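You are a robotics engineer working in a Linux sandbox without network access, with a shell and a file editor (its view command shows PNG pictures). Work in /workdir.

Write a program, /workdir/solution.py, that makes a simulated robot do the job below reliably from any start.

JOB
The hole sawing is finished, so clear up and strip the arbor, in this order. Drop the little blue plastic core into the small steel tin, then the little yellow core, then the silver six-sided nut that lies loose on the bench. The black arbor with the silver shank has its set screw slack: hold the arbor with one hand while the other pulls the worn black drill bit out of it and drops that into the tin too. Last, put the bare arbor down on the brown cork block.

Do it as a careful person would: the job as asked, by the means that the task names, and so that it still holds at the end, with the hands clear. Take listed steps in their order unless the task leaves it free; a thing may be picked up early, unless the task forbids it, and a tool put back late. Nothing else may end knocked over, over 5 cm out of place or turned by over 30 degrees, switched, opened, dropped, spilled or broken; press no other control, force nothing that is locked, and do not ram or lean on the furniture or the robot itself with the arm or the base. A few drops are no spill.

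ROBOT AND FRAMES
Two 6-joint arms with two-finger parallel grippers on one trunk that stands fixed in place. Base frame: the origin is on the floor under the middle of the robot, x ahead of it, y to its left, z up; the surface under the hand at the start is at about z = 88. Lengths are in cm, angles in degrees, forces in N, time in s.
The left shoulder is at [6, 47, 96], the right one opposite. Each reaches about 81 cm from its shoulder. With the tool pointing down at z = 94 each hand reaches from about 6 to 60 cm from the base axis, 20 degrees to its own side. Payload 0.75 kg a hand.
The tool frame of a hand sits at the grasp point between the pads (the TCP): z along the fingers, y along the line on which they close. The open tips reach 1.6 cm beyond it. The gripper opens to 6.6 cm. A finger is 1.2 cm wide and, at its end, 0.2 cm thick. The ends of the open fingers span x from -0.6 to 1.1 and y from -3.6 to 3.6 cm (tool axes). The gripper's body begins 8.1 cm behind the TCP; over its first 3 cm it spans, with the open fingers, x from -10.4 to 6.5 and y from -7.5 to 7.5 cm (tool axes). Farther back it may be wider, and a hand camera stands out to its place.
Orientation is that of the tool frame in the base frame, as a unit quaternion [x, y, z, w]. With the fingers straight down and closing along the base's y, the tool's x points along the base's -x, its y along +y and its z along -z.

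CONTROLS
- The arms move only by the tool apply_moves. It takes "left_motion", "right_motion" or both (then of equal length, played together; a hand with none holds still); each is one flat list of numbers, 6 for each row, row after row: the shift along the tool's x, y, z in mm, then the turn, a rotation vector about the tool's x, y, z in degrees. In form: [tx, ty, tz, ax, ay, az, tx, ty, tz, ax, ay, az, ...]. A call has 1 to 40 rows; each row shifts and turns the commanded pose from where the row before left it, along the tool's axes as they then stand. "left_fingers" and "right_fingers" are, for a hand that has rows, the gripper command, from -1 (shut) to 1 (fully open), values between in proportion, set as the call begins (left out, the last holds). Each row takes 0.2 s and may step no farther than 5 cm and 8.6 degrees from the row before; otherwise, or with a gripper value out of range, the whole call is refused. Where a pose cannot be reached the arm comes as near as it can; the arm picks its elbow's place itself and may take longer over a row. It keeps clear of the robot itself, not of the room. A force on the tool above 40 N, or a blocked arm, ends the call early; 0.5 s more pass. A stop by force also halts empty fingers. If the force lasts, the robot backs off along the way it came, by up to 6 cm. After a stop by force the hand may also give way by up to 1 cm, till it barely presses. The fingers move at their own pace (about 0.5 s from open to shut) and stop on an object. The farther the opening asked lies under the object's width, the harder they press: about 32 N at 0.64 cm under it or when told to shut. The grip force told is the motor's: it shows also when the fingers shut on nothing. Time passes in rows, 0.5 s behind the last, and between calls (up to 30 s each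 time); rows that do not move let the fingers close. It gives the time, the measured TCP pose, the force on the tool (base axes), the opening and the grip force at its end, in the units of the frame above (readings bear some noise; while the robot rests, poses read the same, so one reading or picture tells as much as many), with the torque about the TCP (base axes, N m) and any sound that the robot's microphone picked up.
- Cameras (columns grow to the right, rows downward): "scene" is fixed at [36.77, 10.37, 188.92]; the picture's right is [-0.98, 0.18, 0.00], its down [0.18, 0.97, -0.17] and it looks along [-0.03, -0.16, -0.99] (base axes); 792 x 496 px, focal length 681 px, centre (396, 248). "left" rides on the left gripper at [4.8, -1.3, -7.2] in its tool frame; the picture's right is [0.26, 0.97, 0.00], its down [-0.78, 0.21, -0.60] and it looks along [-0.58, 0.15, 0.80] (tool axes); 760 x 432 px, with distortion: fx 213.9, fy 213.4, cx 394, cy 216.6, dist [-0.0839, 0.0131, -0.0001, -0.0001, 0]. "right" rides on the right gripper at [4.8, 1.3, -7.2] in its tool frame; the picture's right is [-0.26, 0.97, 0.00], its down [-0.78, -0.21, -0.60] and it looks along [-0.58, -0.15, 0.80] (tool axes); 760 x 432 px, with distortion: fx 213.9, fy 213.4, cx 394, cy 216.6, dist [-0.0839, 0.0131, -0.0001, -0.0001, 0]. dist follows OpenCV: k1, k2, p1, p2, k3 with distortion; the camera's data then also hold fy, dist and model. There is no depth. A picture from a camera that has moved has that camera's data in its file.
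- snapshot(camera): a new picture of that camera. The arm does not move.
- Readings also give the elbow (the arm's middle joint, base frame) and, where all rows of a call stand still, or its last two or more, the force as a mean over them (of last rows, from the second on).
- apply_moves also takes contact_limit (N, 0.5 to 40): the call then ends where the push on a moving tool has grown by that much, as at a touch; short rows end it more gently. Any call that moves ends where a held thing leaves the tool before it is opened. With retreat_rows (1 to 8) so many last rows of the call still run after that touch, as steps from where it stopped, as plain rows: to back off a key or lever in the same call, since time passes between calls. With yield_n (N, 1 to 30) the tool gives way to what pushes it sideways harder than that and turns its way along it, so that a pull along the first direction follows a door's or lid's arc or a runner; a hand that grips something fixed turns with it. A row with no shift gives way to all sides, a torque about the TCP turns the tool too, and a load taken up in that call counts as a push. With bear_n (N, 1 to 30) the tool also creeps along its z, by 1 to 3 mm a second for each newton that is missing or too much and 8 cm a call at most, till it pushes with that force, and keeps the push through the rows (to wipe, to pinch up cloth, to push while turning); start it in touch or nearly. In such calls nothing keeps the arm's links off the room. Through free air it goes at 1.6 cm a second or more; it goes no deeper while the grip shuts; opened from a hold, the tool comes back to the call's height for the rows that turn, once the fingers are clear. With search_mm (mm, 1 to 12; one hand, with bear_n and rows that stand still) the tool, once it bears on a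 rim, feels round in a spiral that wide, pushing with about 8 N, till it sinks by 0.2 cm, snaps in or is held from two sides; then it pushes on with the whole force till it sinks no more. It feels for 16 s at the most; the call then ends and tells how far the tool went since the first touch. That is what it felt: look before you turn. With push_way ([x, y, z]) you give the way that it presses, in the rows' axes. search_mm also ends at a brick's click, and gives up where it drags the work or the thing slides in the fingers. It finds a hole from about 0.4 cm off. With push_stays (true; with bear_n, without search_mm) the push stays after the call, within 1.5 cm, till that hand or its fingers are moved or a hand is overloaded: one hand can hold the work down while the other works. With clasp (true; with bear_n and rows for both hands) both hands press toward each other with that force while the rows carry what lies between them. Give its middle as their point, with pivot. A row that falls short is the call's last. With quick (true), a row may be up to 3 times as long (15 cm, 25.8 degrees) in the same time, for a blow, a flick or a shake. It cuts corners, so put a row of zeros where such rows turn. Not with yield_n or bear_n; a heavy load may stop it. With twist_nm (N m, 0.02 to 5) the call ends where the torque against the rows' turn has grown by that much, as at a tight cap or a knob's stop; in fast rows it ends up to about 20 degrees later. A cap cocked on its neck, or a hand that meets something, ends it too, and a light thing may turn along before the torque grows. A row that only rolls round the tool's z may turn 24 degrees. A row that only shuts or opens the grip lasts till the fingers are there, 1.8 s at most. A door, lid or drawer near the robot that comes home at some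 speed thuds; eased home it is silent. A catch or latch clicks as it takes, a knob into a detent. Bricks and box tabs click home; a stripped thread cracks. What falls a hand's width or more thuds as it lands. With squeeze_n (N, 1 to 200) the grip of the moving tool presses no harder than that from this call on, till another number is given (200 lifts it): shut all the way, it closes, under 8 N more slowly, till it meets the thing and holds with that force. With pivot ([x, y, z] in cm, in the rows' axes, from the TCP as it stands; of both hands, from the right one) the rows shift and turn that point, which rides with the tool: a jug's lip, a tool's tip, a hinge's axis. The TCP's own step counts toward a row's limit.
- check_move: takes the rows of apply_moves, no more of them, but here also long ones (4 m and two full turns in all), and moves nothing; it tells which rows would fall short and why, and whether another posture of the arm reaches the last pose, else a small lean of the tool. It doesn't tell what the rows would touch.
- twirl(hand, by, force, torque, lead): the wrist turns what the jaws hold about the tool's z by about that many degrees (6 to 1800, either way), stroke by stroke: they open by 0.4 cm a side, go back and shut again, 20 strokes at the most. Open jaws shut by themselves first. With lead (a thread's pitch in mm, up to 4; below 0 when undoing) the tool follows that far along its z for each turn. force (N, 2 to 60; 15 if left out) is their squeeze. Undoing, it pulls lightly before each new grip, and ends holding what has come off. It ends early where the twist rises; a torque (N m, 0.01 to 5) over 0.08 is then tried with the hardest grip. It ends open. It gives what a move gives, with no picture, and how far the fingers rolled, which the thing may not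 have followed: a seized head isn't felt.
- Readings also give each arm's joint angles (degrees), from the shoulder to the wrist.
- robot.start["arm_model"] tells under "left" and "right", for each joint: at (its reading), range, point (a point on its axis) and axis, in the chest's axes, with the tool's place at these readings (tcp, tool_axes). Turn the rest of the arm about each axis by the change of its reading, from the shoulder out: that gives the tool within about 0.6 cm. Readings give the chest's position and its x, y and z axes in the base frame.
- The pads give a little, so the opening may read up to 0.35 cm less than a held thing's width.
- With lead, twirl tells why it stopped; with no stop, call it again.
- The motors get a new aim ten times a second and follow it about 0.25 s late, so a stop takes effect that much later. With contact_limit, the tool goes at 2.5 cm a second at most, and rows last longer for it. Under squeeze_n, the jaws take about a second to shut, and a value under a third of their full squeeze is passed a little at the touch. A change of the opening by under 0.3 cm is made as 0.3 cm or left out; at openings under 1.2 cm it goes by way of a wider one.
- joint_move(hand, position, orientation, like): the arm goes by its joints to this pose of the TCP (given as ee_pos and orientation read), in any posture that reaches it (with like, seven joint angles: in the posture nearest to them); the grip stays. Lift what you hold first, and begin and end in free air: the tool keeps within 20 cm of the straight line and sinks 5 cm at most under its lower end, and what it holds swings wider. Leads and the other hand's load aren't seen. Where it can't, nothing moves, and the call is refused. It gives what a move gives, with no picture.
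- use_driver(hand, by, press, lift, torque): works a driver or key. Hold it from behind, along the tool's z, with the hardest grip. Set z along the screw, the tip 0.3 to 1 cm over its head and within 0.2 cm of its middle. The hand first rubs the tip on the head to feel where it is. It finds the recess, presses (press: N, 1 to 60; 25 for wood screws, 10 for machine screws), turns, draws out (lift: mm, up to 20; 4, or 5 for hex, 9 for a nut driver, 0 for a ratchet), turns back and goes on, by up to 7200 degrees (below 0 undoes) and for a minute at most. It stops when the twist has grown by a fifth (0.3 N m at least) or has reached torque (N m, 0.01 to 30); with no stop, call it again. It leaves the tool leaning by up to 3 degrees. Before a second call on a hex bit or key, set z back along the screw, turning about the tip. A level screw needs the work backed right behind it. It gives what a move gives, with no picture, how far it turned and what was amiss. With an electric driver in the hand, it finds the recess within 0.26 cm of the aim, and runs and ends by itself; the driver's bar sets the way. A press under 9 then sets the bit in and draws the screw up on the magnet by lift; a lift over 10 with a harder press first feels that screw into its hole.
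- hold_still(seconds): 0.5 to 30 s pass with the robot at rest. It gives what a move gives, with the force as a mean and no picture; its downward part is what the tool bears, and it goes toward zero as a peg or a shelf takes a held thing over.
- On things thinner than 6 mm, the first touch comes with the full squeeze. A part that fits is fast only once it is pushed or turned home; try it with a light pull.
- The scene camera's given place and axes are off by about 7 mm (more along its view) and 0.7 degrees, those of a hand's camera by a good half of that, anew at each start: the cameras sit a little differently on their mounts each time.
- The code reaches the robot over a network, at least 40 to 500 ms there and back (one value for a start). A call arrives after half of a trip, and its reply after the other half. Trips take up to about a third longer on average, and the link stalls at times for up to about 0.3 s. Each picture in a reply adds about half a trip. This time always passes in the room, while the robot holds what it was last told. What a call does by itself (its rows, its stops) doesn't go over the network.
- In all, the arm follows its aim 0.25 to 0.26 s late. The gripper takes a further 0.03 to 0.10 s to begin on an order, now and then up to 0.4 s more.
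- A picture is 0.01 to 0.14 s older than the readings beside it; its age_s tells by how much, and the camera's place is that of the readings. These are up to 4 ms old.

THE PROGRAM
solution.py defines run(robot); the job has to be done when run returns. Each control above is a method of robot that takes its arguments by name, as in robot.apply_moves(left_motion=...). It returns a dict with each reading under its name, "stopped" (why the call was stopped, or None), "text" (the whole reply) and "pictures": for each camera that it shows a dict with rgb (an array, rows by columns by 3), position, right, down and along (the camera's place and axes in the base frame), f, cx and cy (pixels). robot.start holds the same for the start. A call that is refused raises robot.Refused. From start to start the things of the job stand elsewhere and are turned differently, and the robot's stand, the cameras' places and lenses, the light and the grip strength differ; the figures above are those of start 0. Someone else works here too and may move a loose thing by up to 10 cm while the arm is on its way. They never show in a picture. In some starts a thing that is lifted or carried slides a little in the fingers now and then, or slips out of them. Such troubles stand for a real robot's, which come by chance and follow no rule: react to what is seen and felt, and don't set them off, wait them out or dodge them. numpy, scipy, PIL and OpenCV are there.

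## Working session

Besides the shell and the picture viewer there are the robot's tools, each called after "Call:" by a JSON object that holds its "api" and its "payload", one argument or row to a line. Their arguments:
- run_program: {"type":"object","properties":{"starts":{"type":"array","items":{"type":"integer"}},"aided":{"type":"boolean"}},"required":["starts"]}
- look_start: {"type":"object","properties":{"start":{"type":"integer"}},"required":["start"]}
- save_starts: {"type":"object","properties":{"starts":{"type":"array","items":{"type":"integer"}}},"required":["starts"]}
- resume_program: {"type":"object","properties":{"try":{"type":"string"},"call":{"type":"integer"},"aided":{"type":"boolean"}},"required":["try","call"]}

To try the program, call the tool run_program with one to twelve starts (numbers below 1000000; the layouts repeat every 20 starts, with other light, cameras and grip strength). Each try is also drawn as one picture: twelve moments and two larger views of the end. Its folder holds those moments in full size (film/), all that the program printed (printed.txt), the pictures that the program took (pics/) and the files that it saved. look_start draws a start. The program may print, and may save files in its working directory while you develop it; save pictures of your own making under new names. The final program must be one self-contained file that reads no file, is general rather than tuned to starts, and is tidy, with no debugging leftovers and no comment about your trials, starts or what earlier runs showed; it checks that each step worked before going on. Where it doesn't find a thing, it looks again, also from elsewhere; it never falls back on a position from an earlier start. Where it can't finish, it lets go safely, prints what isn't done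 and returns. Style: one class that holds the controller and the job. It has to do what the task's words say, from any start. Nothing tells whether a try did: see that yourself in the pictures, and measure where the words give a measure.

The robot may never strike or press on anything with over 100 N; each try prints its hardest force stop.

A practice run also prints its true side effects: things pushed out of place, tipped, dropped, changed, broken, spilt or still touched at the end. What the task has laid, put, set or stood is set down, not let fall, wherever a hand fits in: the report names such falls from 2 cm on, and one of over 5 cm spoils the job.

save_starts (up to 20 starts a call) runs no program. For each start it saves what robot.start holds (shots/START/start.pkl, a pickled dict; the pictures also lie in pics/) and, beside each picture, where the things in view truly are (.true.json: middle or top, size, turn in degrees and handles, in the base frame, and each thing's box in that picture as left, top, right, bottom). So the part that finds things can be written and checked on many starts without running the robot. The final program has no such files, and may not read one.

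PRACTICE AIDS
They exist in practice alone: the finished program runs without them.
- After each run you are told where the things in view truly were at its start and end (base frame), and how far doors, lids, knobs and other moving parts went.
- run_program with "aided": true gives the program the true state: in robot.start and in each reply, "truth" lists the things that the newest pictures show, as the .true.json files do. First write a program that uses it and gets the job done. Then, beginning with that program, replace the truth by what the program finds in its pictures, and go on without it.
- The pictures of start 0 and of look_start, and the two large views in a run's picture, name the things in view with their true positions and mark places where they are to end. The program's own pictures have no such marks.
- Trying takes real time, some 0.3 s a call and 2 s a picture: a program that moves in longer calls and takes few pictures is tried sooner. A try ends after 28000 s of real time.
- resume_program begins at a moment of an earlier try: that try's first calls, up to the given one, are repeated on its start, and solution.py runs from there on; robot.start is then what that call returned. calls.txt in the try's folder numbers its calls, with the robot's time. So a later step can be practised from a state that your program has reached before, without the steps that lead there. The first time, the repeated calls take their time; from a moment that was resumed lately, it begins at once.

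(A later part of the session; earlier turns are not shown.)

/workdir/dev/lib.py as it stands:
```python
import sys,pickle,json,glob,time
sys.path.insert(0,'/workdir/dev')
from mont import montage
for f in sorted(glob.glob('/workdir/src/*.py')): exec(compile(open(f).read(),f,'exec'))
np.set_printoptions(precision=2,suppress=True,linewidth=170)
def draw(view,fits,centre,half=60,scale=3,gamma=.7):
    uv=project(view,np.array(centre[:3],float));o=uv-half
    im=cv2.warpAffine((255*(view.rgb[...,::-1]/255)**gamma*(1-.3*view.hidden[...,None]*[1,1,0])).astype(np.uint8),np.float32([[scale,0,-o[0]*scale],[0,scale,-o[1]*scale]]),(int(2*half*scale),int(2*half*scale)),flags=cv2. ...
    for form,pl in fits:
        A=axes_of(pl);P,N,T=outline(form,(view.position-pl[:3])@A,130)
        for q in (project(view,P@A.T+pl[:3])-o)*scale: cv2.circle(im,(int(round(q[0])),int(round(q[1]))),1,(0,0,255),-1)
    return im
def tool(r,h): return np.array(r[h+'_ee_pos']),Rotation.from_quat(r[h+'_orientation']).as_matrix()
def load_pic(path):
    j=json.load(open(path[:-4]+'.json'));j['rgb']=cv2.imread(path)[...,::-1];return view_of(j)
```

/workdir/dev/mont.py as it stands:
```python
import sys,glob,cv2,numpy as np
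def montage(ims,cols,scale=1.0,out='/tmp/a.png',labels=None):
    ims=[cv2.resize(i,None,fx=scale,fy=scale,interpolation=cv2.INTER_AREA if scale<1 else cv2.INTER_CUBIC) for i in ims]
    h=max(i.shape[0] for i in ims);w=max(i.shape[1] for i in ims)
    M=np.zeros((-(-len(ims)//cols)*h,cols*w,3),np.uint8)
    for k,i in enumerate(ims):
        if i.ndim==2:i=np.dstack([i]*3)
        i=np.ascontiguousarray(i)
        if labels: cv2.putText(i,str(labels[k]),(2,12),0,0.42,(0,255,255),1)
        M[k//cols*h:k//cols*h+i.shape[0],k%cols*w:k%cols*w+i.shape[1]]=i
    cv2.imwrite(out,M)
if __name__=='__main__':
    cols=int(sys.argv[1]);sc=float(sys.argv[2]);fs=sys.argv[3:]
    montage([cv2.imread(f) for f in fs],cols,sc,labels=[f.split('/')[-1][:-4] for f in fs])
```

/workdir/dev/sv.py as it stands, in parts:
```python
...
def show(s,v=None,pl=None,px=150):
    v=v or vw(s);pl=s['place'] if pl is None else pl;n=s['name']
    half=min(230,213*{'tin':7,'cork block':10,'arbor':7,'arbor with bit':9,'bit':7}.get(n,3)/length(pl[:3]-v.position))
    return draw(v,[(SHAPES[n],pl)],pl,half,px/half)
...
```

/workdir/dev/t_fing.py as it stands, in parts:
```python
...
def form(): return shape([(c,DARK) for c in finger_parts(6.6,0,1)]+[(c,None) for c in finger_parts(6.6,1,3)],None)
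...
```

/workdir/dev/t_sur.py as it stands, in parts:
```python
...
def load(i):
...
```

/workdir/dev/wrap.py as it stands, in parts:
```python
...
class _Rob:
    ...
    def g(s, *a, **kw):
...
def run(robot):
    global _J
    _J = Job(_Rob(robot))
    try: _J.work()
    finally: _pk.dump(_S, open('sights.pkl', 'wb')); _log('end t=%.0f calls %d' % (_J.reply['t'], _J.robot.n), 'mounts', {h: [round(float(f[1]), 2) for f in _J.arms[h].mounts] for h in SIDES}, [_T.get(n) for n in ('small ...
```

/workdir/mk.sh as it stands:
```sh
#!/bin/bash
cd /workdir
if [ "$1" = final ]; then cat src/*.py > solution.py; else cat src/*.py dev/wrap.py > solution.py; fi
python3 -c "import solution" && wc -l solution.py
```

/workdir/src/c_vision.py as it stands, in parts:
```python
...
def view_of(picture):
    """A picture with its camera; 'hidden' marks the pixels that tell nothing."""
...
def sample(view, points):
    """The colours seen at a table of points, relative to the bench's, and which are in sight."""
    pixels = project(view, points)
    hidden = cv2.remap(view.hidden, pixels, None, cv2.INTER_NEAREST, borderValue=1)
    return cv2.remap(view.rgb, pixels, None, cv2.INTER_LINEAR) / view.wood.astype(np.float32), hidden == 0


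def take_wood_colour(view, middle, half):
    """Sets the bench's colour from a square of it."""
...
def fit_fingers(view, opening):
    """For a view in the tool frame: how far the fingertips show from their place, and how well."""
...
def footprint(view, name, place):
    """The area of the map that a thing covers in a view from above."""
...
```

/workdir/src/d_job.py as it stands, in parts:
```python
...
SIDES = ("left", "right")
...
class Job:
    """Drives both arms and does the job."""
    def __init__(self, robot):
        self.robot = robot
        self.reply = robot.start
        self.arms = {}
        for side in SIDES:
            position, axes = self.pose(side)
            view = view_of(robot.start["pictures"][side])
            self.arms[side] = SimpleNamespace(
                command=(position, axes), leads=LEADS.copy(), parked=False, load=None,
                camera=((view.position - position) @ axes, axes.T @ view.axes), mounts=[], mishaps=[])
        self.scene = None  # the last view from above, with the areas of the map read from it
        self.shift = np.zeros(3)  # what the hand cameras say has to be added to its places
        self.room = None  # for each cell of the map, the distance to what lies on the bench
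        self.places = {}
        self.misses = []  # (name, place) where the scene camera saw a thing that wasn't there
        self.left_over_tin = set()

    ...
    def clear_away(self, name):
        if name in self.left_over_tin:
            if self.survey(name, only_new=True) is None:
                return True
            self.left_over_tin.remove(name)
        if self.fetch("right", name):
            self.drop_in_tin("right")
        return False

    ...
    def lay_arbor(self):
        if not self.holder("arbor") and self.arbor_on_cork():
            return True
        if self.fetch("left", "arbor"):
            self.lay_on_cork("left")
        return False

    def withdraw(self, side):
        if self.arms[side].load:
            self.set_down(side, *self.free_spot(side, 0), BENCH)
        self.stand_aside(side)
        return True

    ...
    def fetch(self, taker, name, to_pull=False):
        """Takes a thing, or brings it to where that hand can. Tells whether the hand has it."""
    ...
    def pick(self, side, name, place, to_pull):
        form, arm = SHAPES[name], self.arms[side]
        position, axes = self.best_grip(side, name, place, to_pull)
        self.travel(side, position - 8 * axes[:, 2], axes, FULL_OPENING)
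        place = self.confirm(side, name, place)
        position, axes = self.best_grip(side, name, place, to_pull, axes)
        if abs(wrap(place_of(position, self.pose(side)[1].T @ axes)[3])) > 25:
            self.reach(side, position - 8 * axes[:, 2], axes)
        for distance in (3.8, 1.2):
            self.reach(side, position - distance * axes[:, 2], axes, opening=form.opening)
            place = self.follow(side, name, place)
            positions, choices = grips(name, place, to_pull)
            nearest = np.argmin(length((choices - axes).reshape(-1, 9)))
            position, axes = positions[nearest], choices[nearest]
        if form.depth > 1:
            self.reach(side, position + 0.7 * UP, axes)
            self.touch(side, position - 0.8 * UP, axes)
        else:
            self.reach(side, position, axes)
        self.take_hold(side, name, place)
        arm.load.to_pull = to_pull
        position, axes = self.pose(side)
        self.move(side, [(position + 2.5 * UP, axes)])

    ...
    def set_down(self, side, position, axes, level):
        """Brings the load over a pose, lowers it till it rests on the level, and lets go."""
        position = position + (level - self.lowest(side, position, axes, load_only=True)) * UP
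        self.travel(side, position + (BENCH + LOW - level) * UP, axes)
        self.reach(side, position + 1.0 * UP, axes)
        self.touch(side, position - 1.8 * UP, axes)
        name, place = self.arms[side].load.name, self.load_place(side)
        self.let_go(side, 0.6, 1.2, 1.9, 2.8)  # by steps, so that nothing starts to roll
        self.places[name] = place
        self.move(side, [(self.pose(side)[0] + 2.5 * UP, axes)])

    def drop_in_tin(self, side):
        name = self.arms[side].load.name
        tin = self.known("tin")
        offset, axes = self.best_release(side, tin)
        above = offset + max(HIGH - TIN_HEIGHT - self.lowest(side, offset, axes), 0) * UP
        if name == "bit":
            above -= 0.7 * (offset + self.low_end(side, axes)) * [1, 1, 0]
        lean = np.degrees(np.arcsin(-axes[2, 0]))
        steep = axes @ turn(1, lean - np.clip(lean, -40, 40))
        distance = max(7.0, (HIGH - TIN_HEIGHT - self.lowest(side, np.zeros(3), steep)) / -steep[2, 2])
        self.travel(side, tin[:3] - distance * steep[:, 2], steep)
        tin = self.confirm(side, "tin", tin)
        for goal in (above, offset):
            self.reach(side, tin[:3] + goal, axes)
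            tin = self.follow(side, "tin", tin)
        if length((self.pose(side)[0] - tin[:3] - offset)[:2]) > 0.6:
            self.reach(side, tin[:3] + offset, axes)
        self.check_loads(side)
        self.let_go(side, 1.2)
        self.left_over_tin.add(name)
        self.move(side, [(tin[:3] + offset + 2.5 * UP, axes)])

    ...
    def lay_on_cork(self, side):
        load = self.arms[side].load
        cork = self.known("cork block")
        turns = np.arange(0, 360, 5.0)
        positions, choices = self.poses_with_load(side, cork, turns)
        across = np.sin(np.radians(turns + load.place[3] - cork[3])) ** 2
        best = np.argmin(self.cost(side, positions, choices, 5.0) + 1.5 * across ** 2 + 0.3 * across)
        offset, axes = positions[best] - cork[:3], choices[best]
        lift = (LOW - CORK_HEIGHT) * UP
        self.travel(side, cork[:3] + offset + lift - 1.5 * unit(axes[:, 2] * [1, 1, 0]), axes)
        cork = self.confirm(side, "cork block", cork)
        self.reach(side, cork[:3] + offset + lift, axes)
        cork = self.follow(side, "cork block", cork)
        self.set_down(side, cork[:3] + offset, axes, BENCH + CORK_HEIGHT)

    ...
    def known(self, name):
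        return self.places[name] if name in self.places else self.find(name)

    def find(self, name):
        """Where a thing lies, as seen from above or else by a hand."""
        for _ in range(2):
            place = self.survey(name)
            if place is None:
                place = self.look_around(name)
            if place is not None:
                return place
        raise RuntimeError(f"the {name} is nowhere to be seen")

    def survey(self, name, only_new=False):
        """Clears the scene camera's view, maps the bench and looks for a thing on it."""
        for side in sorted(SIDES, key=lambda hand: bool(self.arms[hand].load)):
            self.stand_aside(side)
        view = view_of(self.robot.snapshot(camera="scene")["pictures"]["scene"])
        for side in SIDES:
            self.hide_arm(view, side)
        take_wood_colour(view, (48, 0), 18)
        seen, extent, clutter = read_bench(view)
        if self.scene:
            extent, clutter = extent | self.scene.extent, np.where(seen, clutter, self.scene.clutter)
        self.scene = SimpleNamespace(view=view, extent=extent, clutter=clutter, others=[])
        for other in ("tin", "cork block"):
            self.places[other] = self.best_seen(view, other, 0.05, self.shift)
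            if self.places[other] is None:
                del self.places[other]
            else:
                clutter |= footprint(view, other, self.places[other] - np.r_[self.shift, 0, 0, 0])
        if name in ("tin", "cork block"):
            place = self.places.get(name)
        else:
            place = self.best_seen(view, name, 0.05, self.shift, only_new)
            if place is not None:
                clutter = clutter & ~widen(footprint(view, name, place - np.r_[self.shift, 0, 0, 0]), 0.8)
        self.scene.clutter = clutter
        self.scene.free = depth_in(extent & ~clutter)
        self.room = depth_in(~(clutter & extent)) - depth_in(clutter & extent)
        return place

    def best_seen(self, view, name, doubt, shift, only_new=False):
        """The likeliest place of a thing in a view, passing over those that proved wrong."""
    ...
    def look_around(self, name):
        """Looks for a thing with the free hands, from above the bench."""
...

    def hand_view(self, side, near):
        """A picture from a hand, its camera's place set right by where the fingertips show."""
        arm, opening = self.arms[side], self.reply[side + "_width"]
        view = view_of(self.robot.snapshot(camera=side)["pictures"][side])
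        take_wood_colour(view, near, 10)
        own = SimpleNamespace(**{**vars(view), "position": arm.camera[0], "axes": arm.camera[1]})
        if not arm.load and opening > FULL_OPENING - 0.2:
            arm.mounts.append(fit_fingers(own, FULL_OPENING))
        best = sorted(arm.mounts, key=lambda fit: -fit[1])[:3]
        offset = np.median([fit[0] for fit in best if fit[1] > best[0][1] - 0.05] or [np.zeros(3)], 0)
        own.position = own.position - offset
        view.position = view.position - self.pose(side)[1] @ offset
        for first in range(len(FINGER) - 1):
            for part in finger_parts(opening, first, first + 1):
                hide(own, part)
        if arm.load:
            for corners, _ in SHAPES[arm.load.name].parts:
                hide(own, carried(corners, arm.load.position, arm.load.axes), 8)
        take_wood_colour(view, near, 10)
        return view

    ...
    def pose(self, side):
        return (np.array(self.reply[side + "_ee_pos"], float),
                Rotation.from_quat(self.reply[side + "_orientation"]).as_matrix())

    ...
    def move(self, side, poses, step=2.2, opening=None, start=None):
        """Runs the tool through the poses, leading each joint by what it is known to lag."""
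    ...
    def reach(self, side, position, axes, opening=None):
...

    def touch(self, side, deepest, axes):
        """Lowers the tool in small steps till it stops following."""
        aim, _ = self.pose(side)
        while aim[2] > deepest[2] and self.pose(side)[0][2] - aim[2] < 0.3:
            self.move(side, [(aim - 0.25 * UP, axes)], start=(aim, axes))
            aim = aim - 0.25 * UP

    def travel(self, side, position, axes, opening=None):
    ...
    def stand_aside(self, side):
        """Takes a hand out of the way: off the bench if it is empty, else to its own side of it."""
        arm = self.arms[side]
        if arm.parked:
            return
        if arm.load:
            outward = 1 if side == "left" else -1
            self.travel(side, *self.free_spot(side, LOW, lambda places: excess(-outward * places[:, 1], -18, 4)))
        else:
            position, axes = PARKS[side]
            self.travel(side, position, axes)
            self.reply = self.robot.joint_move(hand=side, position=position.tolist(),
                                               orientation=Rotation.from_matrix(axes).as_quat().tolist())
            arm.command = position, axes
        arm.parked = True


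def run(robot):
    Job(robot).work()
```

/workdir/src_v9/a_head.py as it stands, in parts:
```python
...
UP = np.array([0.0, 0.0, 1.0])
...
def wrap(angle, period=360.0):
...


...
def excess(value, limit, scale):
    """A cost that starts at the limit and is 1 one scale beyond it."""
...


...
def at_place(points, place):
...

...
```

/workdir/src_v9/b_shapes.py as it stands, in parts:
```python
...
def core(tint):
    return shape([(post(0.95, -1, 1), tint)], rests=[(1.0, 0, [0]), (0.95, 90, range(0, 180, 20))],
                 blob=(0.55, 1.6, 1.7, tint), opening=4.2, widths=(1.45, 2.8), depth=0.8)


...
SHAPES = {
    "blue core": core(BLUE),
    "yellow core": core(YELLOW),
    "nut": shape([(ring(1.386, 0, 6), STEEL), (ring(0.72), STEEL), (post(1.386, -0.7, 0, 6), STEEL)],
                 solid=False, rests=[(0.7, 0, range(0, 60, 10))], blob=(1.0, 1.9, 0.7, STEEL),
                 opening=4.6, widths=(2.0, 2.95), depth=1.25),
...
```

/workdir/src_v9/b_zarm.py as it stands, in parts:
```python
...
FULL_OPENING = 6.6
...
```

```bash
cd /workdir/dev; export OMP_NUM_THREADS=1; grep -h "^end" ../runs/010*/dev.txt | cut -c1-170; cat > t_mount.py <<'E'
from lib import *
R=[]
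for i in range(60):
    s=pickle.load(open(f'/workdir/shots/{i}/start.pkl','rb'))
    for h in SIDES:
        p,A=tool(s,h);v=view_of(s['pictures'][h]);take_wood_colour(v,p+[8,0,0],10)
        own=SimpleNamespace(**{**vars(v),'position':(v.position-p)@A,'axes':A.T@v.axes})
        o,sc=fit_fingers(own,FULL_OPENING);R.append([i,h=='left',sc,*o])
R=np.array(R);print(np.sort(R[:,2])[:20]);print(R[R[:,2]<.7]);g=R[R[:,2]>.7];print(g[:,3:].mean(0),g[:,3:].std(0),abs(g[:,3:]).max(0))
E
python3 t_mount.py
```

```text
end t=295 calls 155 mounts {'left': [0.95], 'right': [0.94, 0.89, 0.9, 0.76, 0.9, 0.95, 0.93, 0.85, 0.87, 0.94, 0.92, 0.85, 0.87]} [([50.1, -12.2, 91.0], 0), ([51.8, -12.
end t=216 calls 129 mounts {'left': [0.87], 'right': [0.97, 0.96, 0.61, 0.93]} [([53.9, -20.2, 91.0], 0), ([52.2, -19.9, 92.6], 43), ([36.6, 24.0, 89.5], 0), ([36.7, 23.8
end t=267 calls 164 mounts {'left': [0.9], 'right': [0.42, 0.93, 0.95, 0.97, 0.93, 0.72]} [([53.2, -23.5, 91.0], 0), ([53.3, -23.6, 91.5], 49), ([48.5, 2.0, 89.5], 0), ([
end t=244 calls 128 mounts {'left': [0.94], 'right': [0.91, 0.84, 0.91, 0.9]} [([50.0, -21.1, 91.0], 0), ([49.3, -21.4, 91.7], 46), ([39.2, 18.3, 89.5], 0), ([39.4, 18.6,
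end t=220 calls 139 mounts {'left': [0.91], 'right': [0.93, 0.93, 0.75, 0.94]} [([47.9, -22.4, 91.0], 0), ([48.0, -22.7, 91.5], 49), ([49.0, 15.1, 89.5], 0), ([48.8, 14.5
end t=263 calls 152 mounts {'left': [0.82], 'right': [0.97, 0.9, 0.96, 0.86, 0.93]} [([56.0, -12.3, 91.0], 0), ([55.0, -14.1, 92.8], 39), ([33.4, 25.2, 89.5], 0), ([33.9,
end t=310 calls 150 mounts {'left': [0.94], 'right': [0.35, 0.97, 0.97, 0.88, 0.94, 0.96]} [([53.7, -20.3, 91.0], 0), ([52.3, -20.4, 92.0], 43), ([37.6, 21.4, 89.5], 0), 
[0.86 0.87 0.88 0.89 0.89 0.89 0.9  0.91 0.91 0.91 0.91 0.91 0.91 0.91 0.91 0.91 0.91 0.91 0.91 0.92]
[]
[ 0.   -0.03  0.02] [0.33 0.21 0.43] [0.9  0.64 1.27]
```

```bash
cd /workdir; python3 - <<'E'
p='src/d_job.py';s=open(p).read()
def rep(a,b,n=1):
    global s
    assert s.count(a)==n,(a,s.count(a));s=s.replace(a,b)
rep('''mounts=[], mishaps=[])
''','''mounts=[], mishaps=[])
            self.hand_view(side, position + [8, 0, 0], robot.start)
''')
rep('''    def hand_view(self, side, near):
        """A picture from a hand, its camera's place set right by where the fingertips show."""
        arm, opening = self.arms[side], self.reply[side + "_width"]
        view = view_of(self.robot.snapshot(camera=side)["pictures"][side])''','''    def hand_view(self, side, near, reply=None):
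        """A picture from a hand, its camera's place set right by where the fingertips show."""
        arm, opening = self.arms[side], self.reply[side + "_width"]
        view = view_of((reply or self.robot.snapshot(camera=side))["pictures"][side])''')
rep('''        offset = np.median([fit[0] for fit in best if fit[1] > best[0][1] - 0.05] or [np.zeros(3)], 0)''',
'''        offset = np.median([fit[0] for fit in best if fit[1] > max(best[0][1] - 0.05, 0.6)] or [np.zeros(3)], 0)''')
rep('''        if form.depth > 1:
            self.reach(side, position + 0.7 * UP, axes)
            self.touch(side, position - 0.8 * UP, axes)
        else:
            self.reach(side, position, axes)
''','''        self.touch(side, position, axes, 0.8 if name in ("nut", "bit") else 0.0)
''')
rep('''        self.reach(side, position + 1.0 * UP, axes)
        self.touch(side, position - 1.8 * UP, axes)
''','''        self.touch(side, position, axes, 1.8)
''')
rep('''    def touch(self, side, deepest, axes):
        """Lowers the tool in small steps till it stops following."""
        aim, _ = self.pose(side)
        while aim[2] > deepest[2] and self.pose(side)[0][2] - aim[2] < 0.3:
            self.move(side, [(aim - 0.25 * UP, axes)], start=(aim, axes))
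            aim = aim - 0.25 * UP
''','''    def touch(self, side, position, axes, beyond):
        """Lowers the tool in small steps, to so far beyond a pose, or till it stops following."""
        self.reach(side, position + (0.5 + beyond / 4) * UP, axes)
        aim, _ = self.pose(side)
        for _ in range(14):
            height = self.pose(side)[0][2]
            if height < position[2] - beyond + 0.12 or height - aim[2] > np.clip(height - position[2], 0.3, 0.9):
                break
            self.move(side, [(aim - 0.25 * UP, axes)], start=(aim, axes))
            aim = aim - 0.25 * UP
''')
rep('''        for other in ("tin", "cork block"):
            self.places[other] = self.best_seen(view, other, 0.05, self.shift)
            if self.places[other] is None:
                del self.places[other]
            else:
                clutter |= footprint(view, other, self.places[other] - np.r_[self.shift, 0, 0, 0])
''','''        for other in ("tin", "cork block"):
            corners = SHAPES[other].corners[None] - self.shift
            if other not in self.places or sample(view, at_place(SHAPES[other].corners, self.places[other])[None] - self.shift)[1].all():
                place = self.best_seen(view, other, 0.05, self.shift)
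                if place is not None:
                    self.places[other] = place
            if other in self.places:
                clutter |= footprint(view, other, self.places[other] - np.r_[self.shift, 0, 0, 0])
''')
rep('''            corners = SHAPES[other].corners[None] - self.shift
''','')
rep('''            place = self.survey(name)
            if place is None:
                place = self.look_around(name)
''','''            place = self.survey(name)
            if place is None and any(arm.load for arm in self.arms.values()):
                for side in SIDES:
                    self.withdraw(side)
                raise InterruptedError(f"an arm may have hidden the {name}")
            if place is None:
                place = self.look_around(name)
''')
rep('''        if self.fetch("right", name):
''','''        self.known("tin")
        if self.fetch("right", name):
''')
rep('''        if self.fetch("left", "arbor"):
''','''        self.known("cork block")
        if self.fetch("left", "arbor"):
''')
rep('''lambda places: excess(-outward * places[:, 1], -18, 4)))''','''lambda places: excess(-outward * places[:, 1], -15, 4) + 0.03 * places[:, 0]))''')
open(p,'w').write(s)
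p='src/b_shapes.py';s=open(p).read()
rep("widths=(1.45, 2.8), depth=0.8)","widths=(1.45, 2.8), depth=0.95)")
open(p,'w').write(s)
p='dev/wrap.py';s=open(p).read()
rep('''def run(robot):
    global _J''','''_M = open('moves.txt', 'w'); _mv = Job.move
def _move(s, side, poses, *a, **kw):
    try: _mv(s, side, poses, *a, **kw)
    finally:
        p, A = s.pose(side)
        print(s.robot.n, side, 'goal', poses[-1][0], 'off', np.round(p - poses[-1][0], 2).tolist(), 'ang %.1f' % np.degrees(Rotation.from_matrix(A.T @ poses[-1][1]).magnitude()), 'cmd', s.arms[side].command[0] - p, 'F', np.array(s.reply[side + '_wrist_force']), 'w', s.reply[side + '_width'], 'touch' if kw.get('start') else '', file=_M, flush=True)
Job.move = _move
def run(robot):
    global _J''')
rep("_J = Job(_Rob(robot))","_J = Job(_Rob(robot))")
open(p,'w').write(s)
E
./mk.sh
```

```text
1239 solution.py
```

Call:
{"api": "run_program", "payload": {
  "starts": [12,13,14,15,16,18,19],
  "aided": true
}}

```text
start 12: the program ran to its end; ended at 268 s after 147 calls; force stops 0; side effects: none; picture: runs/011_start12/film.png
truly, at the start (base frame, cm): plastic core offcut middle [29.6, -21.6, 89.0], turned 53.0 degrees; small tin middle [49.9, -26.0, 91.0], turned 68.0 degrees; plastic core offcut middle [26.1, -1.7, 89.0], turned 16.0 degrees; arbor nut middle [37.2, -12.3, 88.3], turned -24.0 degrees; drill arbor middle [45.0, -4.0, 89.4], turned 0.0 degrees; worn pilot drill bit middle [45.0, -8.3, 90.2], turned 0.0 degrees; sanding block middle [40.7, 26.4, 89.5], turned -44.0 degrees; arbor set screw middle [45.0, -4.5, 90.9], turned to 540.0 degrees (shut 0.0, open 540.0); nut middle [48.0, -26.3, 88.8], turned 88.0 degrees; nut middle [50.6, -24.3, 88.8], turned 68.0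 degrees; nut middle [51.1, -27.5, 88.8], turned 108.0 degrees; steel washer middle [55.0, 5.0, 88.1], turned -90.0 degrees; steel washer middle [55.0, -2.4, 88.1], turned -90.0 degrees; steel washer middle [56.2, 1.3, 88.1], turned -90.0 degrees; yellow carriage wheel middle [60.0, -29.0, 89.5], turned 0.0 degrees; ball bearing middle [55.0, 24.0, 88.5], turned -90.0 degrees
truly, at the end (base frame, cm): plastic core offcut middle [52.0, -25.7, 89.4], turned -70.0 degrees; small tin middle [49.9, -26.0, 91.0], turned 68.0 degrees; plastic core offcut middle [49.4, -28.1, 89.3], turned 100.0 degrees; arbor nut middle [49.5, -25.7, 89.6], turned 123.0 degrees; drill arbor middle [41.1, 26.9, 92.3], turned 36.0 degrees; worn pilot drill bit middle [48.0, -27.3, 93.1], turned 156.0 degrees; sanding block middle [41.3, 26.9, 89.5], turned -44.0 degrees; arbor set screw middle [40.9, 26.0, 93.6], turned to 540.0 degrees (shut 0.0, open 540.0); nut middle [47.9, -26.3, 88.8], turned 87.0 degrees; nut middle [50.6, -24.2, 88.8], turned 67.0 degrees; nut middle [51.1, -27.6, 88.8], turned 107.0 degrees; fixings drawer middle [43.8, -26.0, 74.9], slid to 0.0 (shut 0.0, open 34.0)
truly, parts that move: arbor set screw turns from 0 (shut) to 540 (open) degrees: 540 at the start, 540 to 540 on the way, 540 at the end; fixings drawer slides from 0 (shut) to 340 (open) mm: 0 at the start, 0 to 0 on the way, 0 at the end; drill vice handle turns from 0 (shut) to 1800 (open) degrees: 0 at the start, 0 to 0 on the way, 0 at the end; bit drawer slides from 0 (shut) to 340 (open) mm: 0 at the start, 0 to 0 on the way, 0 at the end; loose bearing's inner race turns from 0 (shut) to 360 (open) degrees: -0 at the start, -0 to -0 on the way, -0 at the end; fitted bearing's inner race turns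 from 0 (shut) to 360 (open) degrees: -0 at the start, -0 to -0 on the way, -0 at the end
Trying again: the right hand does not see the tin where it was

start 13: the program ran to its end; ended at 274 s after 169 calls; force stops 0; side effects: none; picture: runs/011_start13/film.png
truly, at the start (base frame, cm): plastic core offcut middle [48.1, -18.9, 89.0], turned -16.0 degrees; small tin middle [54.4, -32.2, 91.0], turned -174.0 degrees; plastic core offcut middle [56.0, -14.2, 89.0], turned -79.0 degrees; arbor nut middle [36.3, 6.2, 88.3], turned 63.0 degrees; drill arbor middle [50.0, -9.0, 89.4], turned 0.0 degrees; worn pilot drill bit middle [50.0, -13.3, 90.2], turned 0.0 degrees; sanding block middle [52.1, 13.6, 89.5], turned -74.0 degrees; press ram middle [65.0, 55.0, 109.9], slid to -0.0 (shut 0.0, open 6.0); press lever middle [72.6, 49.7, 119.3], turned to -0.0 degrees (shut 0.0, open 125.0); nut middle [52.5, -32.4, 88.8], turned -174.0 degrees; nut middle [55.5, -33.7, 88.8], turned -154.0 degrees; steel washer middle [60.0, -7.4, 88.1], turned -90.0 degrees; loose bearing's inner race middle [60.0, 19.0, 88.5], turned to -0.0 degrees (shut 0.0, open 360.0); ball bearing middle [60.0, 19.0, 88.5], turned -90.0 degrees; steel washer middle [61.2, -3.7, 88.1], turned -90.0 degrees; steel washer middle [60.0, 0.0, 88.1], turned -90.0 degrees
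truly, at the end (base frame, cm): small tin middle [54.4, -32.2, 91.0], turned -174.0 degrees; plastic core offcut middle [53.8, -34.3, 89.3], turned -89.0 degrees; arbor nut middle [54.6, -32.5, 89.5], turned 3.0 degrees; drill arbor middle [52.3, 13.7, 92.3], turned 16.0 degrees; worn pilot drill bit middle [54.5, -32.7, 91.5], turned 131.0 degrees; sanding block middle [52.1, 13.6, 89.5], turned -74.0 degrees; arbor set screw middle [51.8, 12.8, 93.6], turned to 540.0 degrees (shut 0.0, open 540.0); nut middle [52.5, -32.4, 88.8], turned -174.0 degrees
truly, parts that move: press ram slides from 0 (shut) to 60 (open) mm: -0 at the start, -0 to -0 on the way, -0 at the end; press lever turns from 0 (shut) to 125 (open) degrees: -0 at the start, -0 to -0 on the way, -0 at the end; loose bearing's inner race turns from 0 (shut) to 360 (open) degrees: -0 at the start, -0 to -0 on the way, -0 at the end; fixings drawer slides from 0 (shut) to 340 (open) mm: 0 at the start, 0 to 0 on the way, 0 at the end; arbor set screw turns from 0 (shut) to 540 (open) degrees: 540 at the start, 540 to 540 on the way, 540 at the end; drill vice handle turns from 0 (shut) to 1800 (open) degrees: 0 at the start, 0 to 0 on the way, 0 at the end; drill vice jaw slides from 0 (shut) to 20 (open) mm: 0 at the start, 0 to 0 on the way, 0 at the end; sander switch turns from -13 (shut) to 13 (open) degrees: -13 at the start, -13 to -13 on the way, -13 at the end

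start 14: the program ran to its end; ended at 520 s after 239 calls; force stops 0; side effects: none; picture: runs/011_start14/film.png
truly, at the start (base frame, cm): plastic core offcut middle [23.5, -17.0, 89.0], turned -97.0 degrees; small tin middle [50.0, -24.5, 91.0], turned 165.0 degrees; plastic core offcut middle [40.5, 0.7, 89.0], turned 115.0 degrees; arbor nut middle [24.1, 10.4, 88.3], turned -9.0 degrees; drill arbor middle [45.0, -4.0, 89.4], turned 0.0 degrees; worn pilot drill bit middle [45.0, -8.3, 90.2], turned 0.0 degrees; sanding block middle [34.8, 8.9, 89.5], turned -5.0 degrees; nut middle [48.2, -24.0, 88.8], turned 165.0 degrees; nut middle [50.5, -26.3, 88.8], turned -175.0 degrees; nut middle [51.3, -23.2, 88.8], turned -155.0 degrees; steel washer middle [55.0, 5.0, 88.1], turned -90.0 degrees; steel washer middle [55.0, -2.4, 88.1], turned -90.0 degrees; steel washer middle [56.2, 1.3, 88.1], turned -90.0 degrees; ball bearing middle [55.0, 24.0, 88.5], turned -90.0 degrees; loose bearing's inner race middle [55.0, 24.0, 88.5], turned to -0.0 degrees (shut 0.0, open 360.0); yellow carriage wheel middle [60.0, -29.0, 89.5], turned 0.0 degrees
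truly, at the end (base frame, cm): small tin middle [50.0, -24.5, 91.0], turned 165.0 degrees; plastic core offcut middle [48.4, -25.8, 89.3], turned 90.0 degrees; arbor nut middle [50.0, -25.9, 90.1], turned -95.0 degrees; drill arbor middle [36.3, 18.1, 89.3], turned -74.0 degrees; worn pilot drill bit middle [48.3, -25.3, 92.3], turned 128.0 degrees; sanding block middle [34.9, 9.2, 89.5], turned -6.0 degrees; arbor set screw middle [35.8, 17.3, 90.6], turned to 540.0 degrees (shut 0.0, open 540.0); nut middle [51.4, -23.2, 88.8], turned -155.0 degrees; bit drawer middle [43.8, 26.0, 74.9], slid to 0.0 (shut 0.0, open 34.0); fixings drawer middle [43.8, -26.0, 74.9], slid to 0.0 (shut 0.0, open 34.0)
truly, parts that move: loose bearing's inner race turns from 0 (shut) to 360 (open) degrees: -0 at the start, -0 to -0 on the way, -0 at the end; fixings drawer slides from 0 (shut) to 340 (open) mm: 0 at the start, 0 to 0 on the way, 0 at the end; bit drawer slides from 0 (shut) to 340 (open) mm: 0 at the start, 0 to 0 on the way, 0 at the end; drill vice handle turns from 0 (shut) to 1800 (open) degrees: 0 at the start, 0 to 0 on the way, 0 at the end; arbor set screw turns from 0 (shut) to 540 (open) degrees: 540 at the start, 540 to 540 on the way, 540 at the end; drill vice jaw slides from 0 (shut) to 20 (open) mm: 0 at the start, 0 to 0 on the way, 0 at the end; countersink chuck turns from 0 (shut) to 360 (open) degrees: 0 at the start, 0 to 0 on the way, 0 at the end; sander switch turns from -13 (shut) to 13 (open) degrees: -13 at the start, -13 to -13 on the way, -13 at the end
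Trying again: the right hand does not see the nut where it was
Trying again: the bit seems out of reach
Trying again: the bit seems out of reach
Trying again: the bit seems out of reach
Trying again: an arm may have hidden the bit
Trying again: the right hand does not see the bit where it was
Trying again: the right hand does not see the bit where it was
Trying again: the right hand does not see the bit where it was
Trying again: the right hand does not see the bit where it was
Trying again: the right hand does not see the bit where it was
Trying again: the right hand does not see the bit where it was
Trying again: the right hand does not see the bit where it was
Trying again: the right hand does not see the bit where it was
Trying again: the right hand does not see the bit where it was
Giving up: too many tries. Not done: the bit is not in the tin; the arbor is not on the cork block.

start 15: the program ran to its end; ended at 321 s after 171 calls; force stops 0; side effects: none; picture: runs/011_start15/film.png
truly, at the start (base frame, cm): plastic core offcut middle [36.0, 2.4, 89.0], turned -6.0 degrees; small tin middle [61.4, -16.2, 91.0], turned -72.0 degrees; plastic core offcut middle [50.2, -2.4, 89.0], turned -156.0 degrees; arbor nut middle [46.1, -1.9, 88.3], turned 5.0 degrees; drill arbor middle [55.0, -4.0, 89.4], turned 0.0 degrees; worn pilot drill bit middle [55.0, -8.3, 90.2], turned 0.0 degrees; sanding block middle [54.9, 11.1, 89.5], turned -164.0 degrees; nut middle [59.5, -15.8, 88.8], turned -32.0 degrees
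truly, at the end (base frame, cm): plastic core offcut middle [59.1, -16.1, 90.1], turned 91.0 degrees; small tin middle [61.4, -16.2, 91.0], turned -72.0 degrees; plastic core offcut middle [61.3, -15.9, 89.6], turned -35.0 degrees; arbor nut middle [62.1, -17.4, 90.1], turned -30.0 degrees; drill arbor middle [54.2, 11.1, 92.3], turned 77.0 degrees; worn pilot drill bit middle [60.7, -16.7, 92.2], turned 133.0 degrees; sanding block middle [54.9, 11.1, 89.5], turned -164.0 degrees
truly, parts that move: bit drawer slides from 0 (shut) to 340 (open) mm: 0 at the start, 0 to 0 on the way, 0 at the end; fixings drawer slides from 0 (shut) to 340 (open) mm: 0 at the start, 0 to 0 on the way, 0 at the end; arbor set screw turns from 0 (shut) to 540 (open) degrees: 540 at the start, 540 to 540 on the way, 540 at the end; loose bearing's inner race turns from 0 (shut) to 360 (open) degrees: -0 at the start, -0 to -0 on the way, -0 at the end
Trying again: the right hand does not see the blue core where it was

start 16: the program ran to its end; ended at 342 s after 172 calls; force stops 0; side effects: none; picture: runs/011_start16/film.png
truly, at the start (base frame, cm): plastic core offcut middle [31.1, -24.0, 89.0], turned -163.0 degrees; small tin middle [49.3, -25.9, 91.0], turned -113.0 degrees; plastic core offcut middle [33.4, -8.3, 89.0], turned -52.0 degrees; arbor nut middle [29.0, 0.8, 88.3], turned 93.0 degrees; drill arbor middle [45.0, -9.0, 89.4], turned 0.0 degrees; worn pilot drill bit middle [45.0, -13.3, 90.2], turned 0.0 degrees; sanding block middle [34.3, 23.1, 89.5], turned 31.0 degrees; press ram middle [60.0, 55.0, 109.9], slid to -0.0 (shut 0.0, open 6.0); arbor set screw middle [45.0, -9.5, 90.9], turned to 540.0 degrees (shut 0.0, open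 540.0); press lever middle [67.6, 49.7, 119.3], turned to -0.0 degrees (shut 0.0, open 125.0); nut middle [48.5, -27.6, 88.8], turned -113.0 degrees; nut middle [51.2, -25.7, 88.8], turned -93.0 degrees; steel washer middle [55.0, -7.4, 88.1], turned -90.0 degrees; steel washer middle [56.2, -3.7, 88.1], turned -90.0 degrees; loose bearing's inner race middle [55.0, 19.0, 88.5], turned to -0.0 degrees (shut 0.0, open 360.0); ball bearing middle [55.0, 19.0, 88.5], turned -90.0 degrees
truly, at the end (base frame, cm): plastic core offcut middle [50.8, -27.9, 89.4], turned -93.0 degrees; small tin middle [49.3, -25.9, 91.0], turned -113.0 degrees; plastic core offcut middle [46.9, -25.7, 89.4], turned -93.0 degrees; arbor nut middle [50.1, -25.4, 89.3], turned 143.0 degrees; drill arbor middle [34.4, 22.9, 92.3], turned 118.0 degrees; worn pilot drill bit middle [49.2, -26.8, 91.6], turned 61.0 degrees; sanding block middle [34.3, 23.1, 89.5], turned 31.0 degrees; arbor set screw middle [34.6, 23.8, 93.6], turned to 540.0 degrees (shut 0.0, open 540.0); nut middle [48.5, -27.7, 88.8], turned -113.0 degrees; nut middle [51.0, -25.6, 88.8], turned -94.0 degrees; bit drawer middle [43.8, 21.0, 74.9], slid to 0.0 (shut 0.0, open 34.0)
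truly, parts that move: press ram slides from 0 (shut) to 60 (open) mm: -0 at the start, -0 to -0 on the way, -0 at the end; arbor set screw turns from 0 (shut) to 540 (open) degrees: 540 at the start, 540 to 540 on the way, 540 at the end; press lever turns from 0 (shut) to 125 (open) degrees: -0 at the start, -0 to -0 on the way, -0 at the end; loose bearing's inner race turns from 0 (shut) to 360 (open) degrees: -0 at the start, -0 to -0 on the way, -0 at the end; fixings drawer slides from 0 (shut) to 340 (open) mm: 0 at the start, 0 to 0 on the way, 0 at the end; drill vice handle turns from 0 (shut) to 1800 (open) degrees: 0 at the start, 0 to 0 on the way, 0 at the end; bit drawer slides from 0 (shut) to 340 (open) mm: 0 at the start, 0 to 0 on the way, 0 at the end
Trying again: the right hand does not see the blue core where it was

start 18: the program ran to its end; ended at 299 s after 184 calls; force stops 0; side effects: none; picture: runs/011_start18/film.png
truly, at the start (base frame, cm): plastic core offcut middle [29.5, -18.0, 89.0], turned -14.0 degrees; small tin middle [51.8, -25.9, 91.0], turned 159.0 degrees; plastic core offcut middle [33.8, -11.2, 89.0], turned -153.0 degrees; arbor nut middle [31.5, 4.9, 88.3], turned -147.0 degrees; drill arbor middle [45.0, -14.0, 89.4], turned 0.0 degrees; worn pilot drill bit middle [45.0, -18.3, 90.2], turned 0.0 degrees; sanding block middle [32.3, 17.3, 89.5], turned 25.0 degrees; nut middle [50.0, -25.2, 88.8], turned 159.0 degrees; nut middle [52.1, -27.8, 88.8], turned 179.0 degrees; nut middle [53.3, -24.7, 88.8], turned -161.0 degrees; ball bearing middle [55.0, 14.0, 88.5], turned -90.0 degrees; loose bearing's inner race middle [55.0, 14.0, 88.5], turned to -0.0 degrees (shut 0.0, open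 360.0); steel washer middle [55.0, -12.4, 88.1], turned -90.0 degrees; steel washer middle [55.0, -5.0, 88.1], turned -90.0 degrees; yellow carriage wheel middle [60.0, -39.0, 89.5], turned 0.0 degrees; steel washer middle [56.2, -8.7, 88.1], turned -90.0 degrees
truly, at the end (base frame, cm): plastic core offcut middle [52.5, -26.1, 89.3], turned -117.0 degrees; small tin middle [51.8, -25.9, 91.0], turned 159.0 degrees; plastic core offcut middle [50.3, -27.6, 89.3], turned 60.0 degrees; arbor nut middle [51.6, -26.0, 90.1], turned 139.0 degrees; drill arbor middle [31.8, 18.5, 92.3], turned 115.0 degrees; worn pilot drill bit middle [51.4, -25.9, 92.0], turned 141.0 degrees; sanding block middle [32.1, 18.1, 89.5], turned 24.0 degrees; arbor set screw middle [32.0, 19.4, 93.6], turned to 540.0 degrees (shut 0.0, open 540.0); nut middle [50.1, -25.1, 88.8], turned 159.0 degrees; nut middle [52.2, -28.0, 88.8], turned -179.0 degrees; nut middle [53.5, -24.4, 88.8], turned -157.0 degrees
truly, parts that move: loose bearing's inner race turns from 0 (shut) to 360 (open) degrees: -0 at the start, -0 to -0 on the way, -0 at the end; fixings drawer slides from 0 (shut) to 340 (open) mm: 0 at the start, 0 to 0 on the way, 0 at the end; arbor set screw turns from 0 (shut) to 540 (open) degrees: 540 at the start, 540 to 540 on the way, 540 at the end; bit drawer slides from 0 (shut) to 340 (open) mm: 0 at the start, 0 to 0 on the way, 0 at the end; fitted bearing's inner race turns from 0 (shut) to 360 (open) degrees: -0 at the start, -0 to -0 on the way, -0 at the end
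Trying again: the right hand does not see the yellow core where it was

start 19: the program ran to its end; ended at 344 s after 180 calls; force stops 0; side effects: none; picture: runs/011_start19/film.png
truly, at the start (base frame, cm): plastic core offcut middle [35.2, 14.3, 89.0], turned -144.0 degrees; small tin middle [54.9, -13.2, 91.0], turned -89.0 degrees; plastic core offcut middle [47.9, -8.1, 89.0], turned 5.0 degrees; arbor nut middle [47.7, 15.5, 88.3], turned -140.0 degrees; drill arbor middle [50.0, 6.0, 89.4], turned 0.0 degrees; worn pilot drill bit middle [50.0, 1.7, 90.2], turned 0.0 degrees; sanding block middle [34.2, 23.2, 89.5], turned -145.0 degrees; arbor set screw middle [50.0, 5.5, 90.9], turned to 540.0 degrees (shut 0.0, open 540.0); nut middle [53.2, -12.3, 88.8], turned -49.0 degrees; nut middle [54.9, -15.1, 88.8], turned -89.0 degrees; nut middle [56.5, -12.2, 88.8], turned -69.0 degrees; steel washer middle [60.0, 15.0, 88.1], turned -90.0 degrees; steel washer middle [60.0, 7.6, 88.1], turned -90.0 degrees; steel washer middle [61.2, 11.3, 88.1], turned -90.0 degrees; loose bearing's inner race middle [60.0, 34.0, 88.5], turned to -0.0 degrees (shut 0.0, open 360.0); ball bearing middle [60.0, 34.0, 88.5], turned -90.0 degrees
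truly, at the end (base frame, cm): plastic core offcut middle [54.7, -13.1, 89.3], turned 57.0 degrees; small tin middle [54.9, -13.2, 91.0], turned -89.0 degrees; plastic core offcut middle [56.7, -14.4, 89.3], turned 48.0 degrees; arbor nut middle [52.9, -14.3, 89.6], turned 29.0 degrees; drill arbor middle [33.1, 22.3, 92.3], turned 112.0 degrees; worn pilot drill bit middle [54.5, -12.9, 92.1], turned 105.0 degrees; sanding block middle [34.5, 22.8, 89.5], turned -145.0 degrees; arbor set screw middle [33.4, 23.2, 93.6], turned to 540.0 degrees (shut 0.0, open 540.0)
truly, parts that move: arbor set screw turns from 0 (shut) to 540 (open) degrees: 540 at the start, 540 to 540 on the way, 540 at the end; loose bearing's inner race turns from 0 (shut) to 360 (open) degrees: -0 at the start, -0 to -0 on the way, -0 at the end; fixings drawer slides from 0 (shut) to 340 (open) mm: 0 at the start, 0 to 0 on the way, 0 at the end; bit drawer slides from 0 (shut) to 340 (open) mm: 0 at the start, 0 to 0 on the way, 0 at the end
```

```bash
cd /workdir; python3 dev/summ.py 011 | cut -c1-200 | grep -v "see the bit"; grep -n "" runs/011_start14/dev.txt | sed -n '/pull_bit/,$p' | cut -c1-170 | head -60 | tail -48
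```

```text
011_start12 end t=268 calls 147  F28 bit r2.3 z5.1 arbor r0.2 z2.8 relays 0 min {'blue ': 0.83, 'tin': 0.2, 'yelloe': 0.84, 'nut': 0.86, 'arbor': 0.66, 'arbor bit': 0.62, 'cork ': 0.72}
  !! sight the right hand does not see the tin where it was | 72 sight tin 0.20 like 0.38 [ 49.4 -29.4  95.1  -0.   -2.5   0.7] d [-0.8 -4.1  1.1] err [-0.5 -3.4  1.1]
011_start13 end t=274 calls 169  F26 bit r0.5 z3.5 arbor r0.2 z2.8 relays 1 min {'blue ': 0.79, 'tin': 0.6, 'yelloe': 0.73, 'nut': 0.75, 'arbor': 0.54, 'arbor bit': 0.51, 'cork ': 0.79}
  87 best_grip right arbor   -> [50.1 -8.6 90.1] yaw 91 lean 30 strain 0.03 crowd 2.72
  89 best_grip right arbor   -> [50.3 -8.9 90.1] yaw 87 lean 30 strain 0.00 crowd 1.32
011_start14 end t=520 calls 239  F26 bit r1.9 z4.3 arbor r9.0 z-0.2 relays 0 min {'blue ': 0.69, 'tin': 0.69, 'yelloe': 0.78, 'nut': 0.37, 'arbor': 0.69, 'arbor bit': 0.51, 'bit': 0.13}
  57 best_grip right nut   -> [24.2 10.8 89.6] yaw 50 lean 25 strain 0.07 crowd 3.61
  59 best_grip right nut   -> [24.  10.7 89.5] yaw 48 lean 25 strain 0.06 crowd 3.61
  !! sight the right hand does not see the nut where it was | 62 sight nut 0.37 like 0.83 [ 19.3  12.2  89.5 -27.   -2.1   2.1] d [-4.9  1.4  1. ] err [-9.1 -6.2  0.9]
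  65 best_grip right nut   -> [28.2 18.4 89.4] yaw 48 lean 45 strain 0.73 crowd 6.12
  67 best_grip right nut   -> [28.4 18.3 89.5] yaw 101 lean 45 strain 1.17 crowd 6.24
  147 t=268 look_around bit Fmax 0
  158 t=297 look_around bit Fmax 13
  160 best_grip right bit   -> [ 47.3 -36.2  89.4] yaw 88 lean -10 strain 0.00 crowd 1.51
  165 t=316 look_around bit Fmax 8
  177 t=349 look_around bit Fmax 12
  188 t=378 look_around bit Fmax 13
  199 t=407 look_around bit Fmax 13
  201 best_grip right bit   -> [ 47.3 -36.1  89.4] yaw 88 lean -10 strain 0.00 crowd 1.50
  206 t=426 look_around bit Fmax 5
  218 t=459 look_around bit Fmax 9
  229 t=491 look_around bit Fmax 8
011_start15 end t=321 calls 171  F33 bit r0.9 z4.2 arbor r0.7 z2.8 relays 1 min {'blue ': 0.01, 'tin': 0.74, 'yelloe': 0.69, 'nut': 0.77, 'arbor': 0.51, 'arbor bit': 0.48, 'cork ': 0.71}
  !! sight the right hand does not see the blue core where it was | 11 sight blue core 0.01 like 0.00 [37.6  2.8 88.6  0.   0.1 -0.1] d [ 0.9  0.4 -0. ] err [ 1.8  7.7 -0.4]
  25 best_release right   -> [ 60.4 -15.7  95.4] yaw -0 lean 45 strain 0.00 crowd 1.22
  40 best_grip right yellow core   -> [49.9 -2.3 89.9] yaw 0 lean 45 strain 0.09 crowd 1.32
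  42 best_grip right yellow core   -> [49.8 -2.2 90.2] yaw 0 lean 45 strain 0.10 crowd 1.32
  51 best_release right   -> [ 61.2 -17.6  95.5] yaw 60 lean 45 strain 0.00 crowd 1.14
  90 best_grip right arbor   -> [55.1 -4.1 90.1] yaw 92 lean 40 strain 4.51 crowd 3.36
  92 best_grip right arbor   -> [55.1 -4.  89.8] yaw 88 lean 40 strain 1.67 crowd 3.01
011_start16 end t=341 calls 172  F24 bit r0.9 z3.6 arbor r0.2 z2.8 relays 1 min {'blue ': 0.01, 'tin': 0.75, 'yelloe': 0.8, 'nut': 0.78, 'arbor': 0.59, 'arbor bit': 0.63, 'cork ': 0.74}
  !! sight the right hand does not see the blue core where it was | 10 sight blue core 0.01 like 0.00 [ 30.4 -25.1  88.7  -0.   -0.4  -0. ] d [-1.  -0.4 -0.2] err [ 4.4 -0.2 -0.3
011_start18 end t=299 calls 184  F26 bit r0.4 z4.0 arbor r0.5 z2.8 relays 1 min {'blue ': 0.78, 'tin': 0.7, 'yelloe': 0.01, 'nut': 0.64, 'arbor': 0.6, 'arbor bit': 0.56, 'cork ': 0.75}
  !! sight the right hand does not see the yellow core where it was | 37 sight yellow core 0.01 like 0.00 [ 35.  -12.5  89.    0.   -0.4   0.3] d [ 1.3 -1.4 -0.1] err [ 3.   4.5 -0
  95 best_grip right arbor   -> [ 45.2 -13.5  90. ] yaw 91 lean 10 strain 0.00 crowd 2.72
  97 best_grip right arbor   -> [ 45.  -13.6  90. ] yaw 92 lean 10 strain 0.00 crowd 2.72
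011_start19 end t=343 calls 180  F24 bit r0.5 z4.1 arbor r1.5 z2.8 relays 1 min {'blue ': 0.74, 'tin': 0.75, 'yelloe': 0.84, 'nut': 0.83, 'arbor': 0.7, 'arbor bit': 0.54, 'cork ': 0.78}
109:   -> [ 50.7 -24.9  97.4] yaw 50 lean 55 strain 0.00 crowd 0.00
110:   119 sight tin 0.87 like 1.00 [ 50.  -24.5  93.9  -0.    2.1  -1.2] d [-0.3  0.8 -0.1] err [-0.   0.  -0.1]
111:   122 sight tin 0.78 like 0.61 [ 49.3 -24.1  94.   -0.    2.   -0.4] d [-0.7  0.4  0.1] err [-0.7  0.4 -0. ]
112:   124 sight tin 0.86 like 0.71 [ 49.6 -24.3  93.9  -0.    3.    1.5] d [ 0.3 -0.2 -0.1] err [-0.4  0.2 -0.1]
113:124 t=222 let_go right Fmax 11
114:126 t=226 survey bit Fmax 9
115:   129 all bit [('0.60', [70, 17]), ('0.25', [69, 10])] err [21.2 42.7 -4. ]
116:129 t=232 survey bit Fmax 11
117:   130 all bit [('0.54', [70, 17]), ('0.35', [69, 10])] err [21.2 42.8 -4. ]
118:130 t=232 survey bit Fmax 0
119:   131 all bit [('0.50', [70, 17]), ('0.34', [69, 10])] err [21.2 42.8 -4. ]
120:131 t=232 survey bit Fmax 0
121:   132 all bit [('0.61', [70, 17]), ('0.35', [69, 10])] err [21.2 42.7 -4. ]
122:132 t=232 survey bit Fmax 0
123:   133 all bit [('0.33', [67, 20]), ('0.30', [69, 10])] err [19.1 45.  -4. ]
124:133 t=232 free_spot left Fmax 0
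125:   -> [36. 18. 90.] yaw -161 lean 40 strain 0.00 crowd 0.00
126:133 t=232 set_down left Fmax 0
127:134 t=249 touch left Fmax 20
128:   at [36.2 17.8 90.5] w 2.4 [-0.1  0.   0.8]
129:139 t=255 let_go left Fmax 20
130:146 t=268 survey bit Fmax 20
131:   147 all bit [('0.34', [69, 10]), ('0.31', [38, 18]), ('0.27', [67, 20])] err [20.4 35.3 -4. ]
132:147 t=268 look_around bit Fmax 0
133:   149 all bit [('0.40', [47, -35]), ('0.39', [76, -17]), ('0.15', [25, 5])] err [ -1.  -10.2  -4.1]
134:   151 all bit [('0.16', [70, 7])] err [22.  32.4 -4. ]
135:   153 all bit [('0.53', [46, -30]), ('0.32', [58, 21]), ('0.18', [38, 20]), ('0.17', [69, 21])] err [-2.6 -5.1 -4.1]
136:153 t=284 pick right bit Fmax 25
137:153 t=284 best_grip right bit Fmax 0
138:   -> [ 45.6 -33.1  89.4] yaw 88 lean 20 strain 0.00 crowd 0.00
139:   155 sight bit 0.19 like 0.41 [ 47.  -34.   88.1  86.6   1.9  -0.2] d [ 1.3 -3.6 -0.1] err [-1.3 -8.7 -4.2]
140:!! sight the right hand does not see the bit where it was
141:155 t=291 survey bit Fmax 5
142:   158 all bit [('0.38', [70, 19]), ('0.34', [69, 10]), ('0.29', [38, 18])] err [21.2 44.8 -4. ]
143:158 t=297 look_around bit Fmax 13
144:   160 all bit [('0.51', [47, -34]), ('0.38', [76, -18]), ('0.20', [25, 5])] err [-0.9 -8.9 -4.1]
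145:160 t=304 pick right bit Fmax 14
146:160 t=304 best_grip right bit Fmax 0
147:   -> [ 47.3 -36.2  89.4] yaw 88 lean -10 strain 0.00 crowd 1.51
148:   162 sight bit 0.14 like 0.34 [ 47.5 -33.3  87.9  86.5   1.6   0.8] d [ 0.2  0.9 -0.3] err [-0.8 -8.  -4.4]
149:!! sight the right hand does not see the bit where it was
150:162 t=310 survey bit Fmax 5
151:   165 all bit [('0.57', [70, 17]), ('0.29', [38, 18]), ('0.22', [69, 10])] err [21.2 42.7 -4. ]
152:165 t=316 look_around bit Fmax 8
153:   167 all bit [('0.47', [47, -35]), ('0.39', [76, -17]), ('0.39', [76, -17])] err [ -0.9 -10.1  -4.1]
154:167 t=324 pick right bit Fmax 10
155:167 t=324 best_grip right bit Fmax 0
156:   -> [ 47.5 -33.4  89.4] yaw -93 lean -10 strain 0.00 crowd 0.42
```

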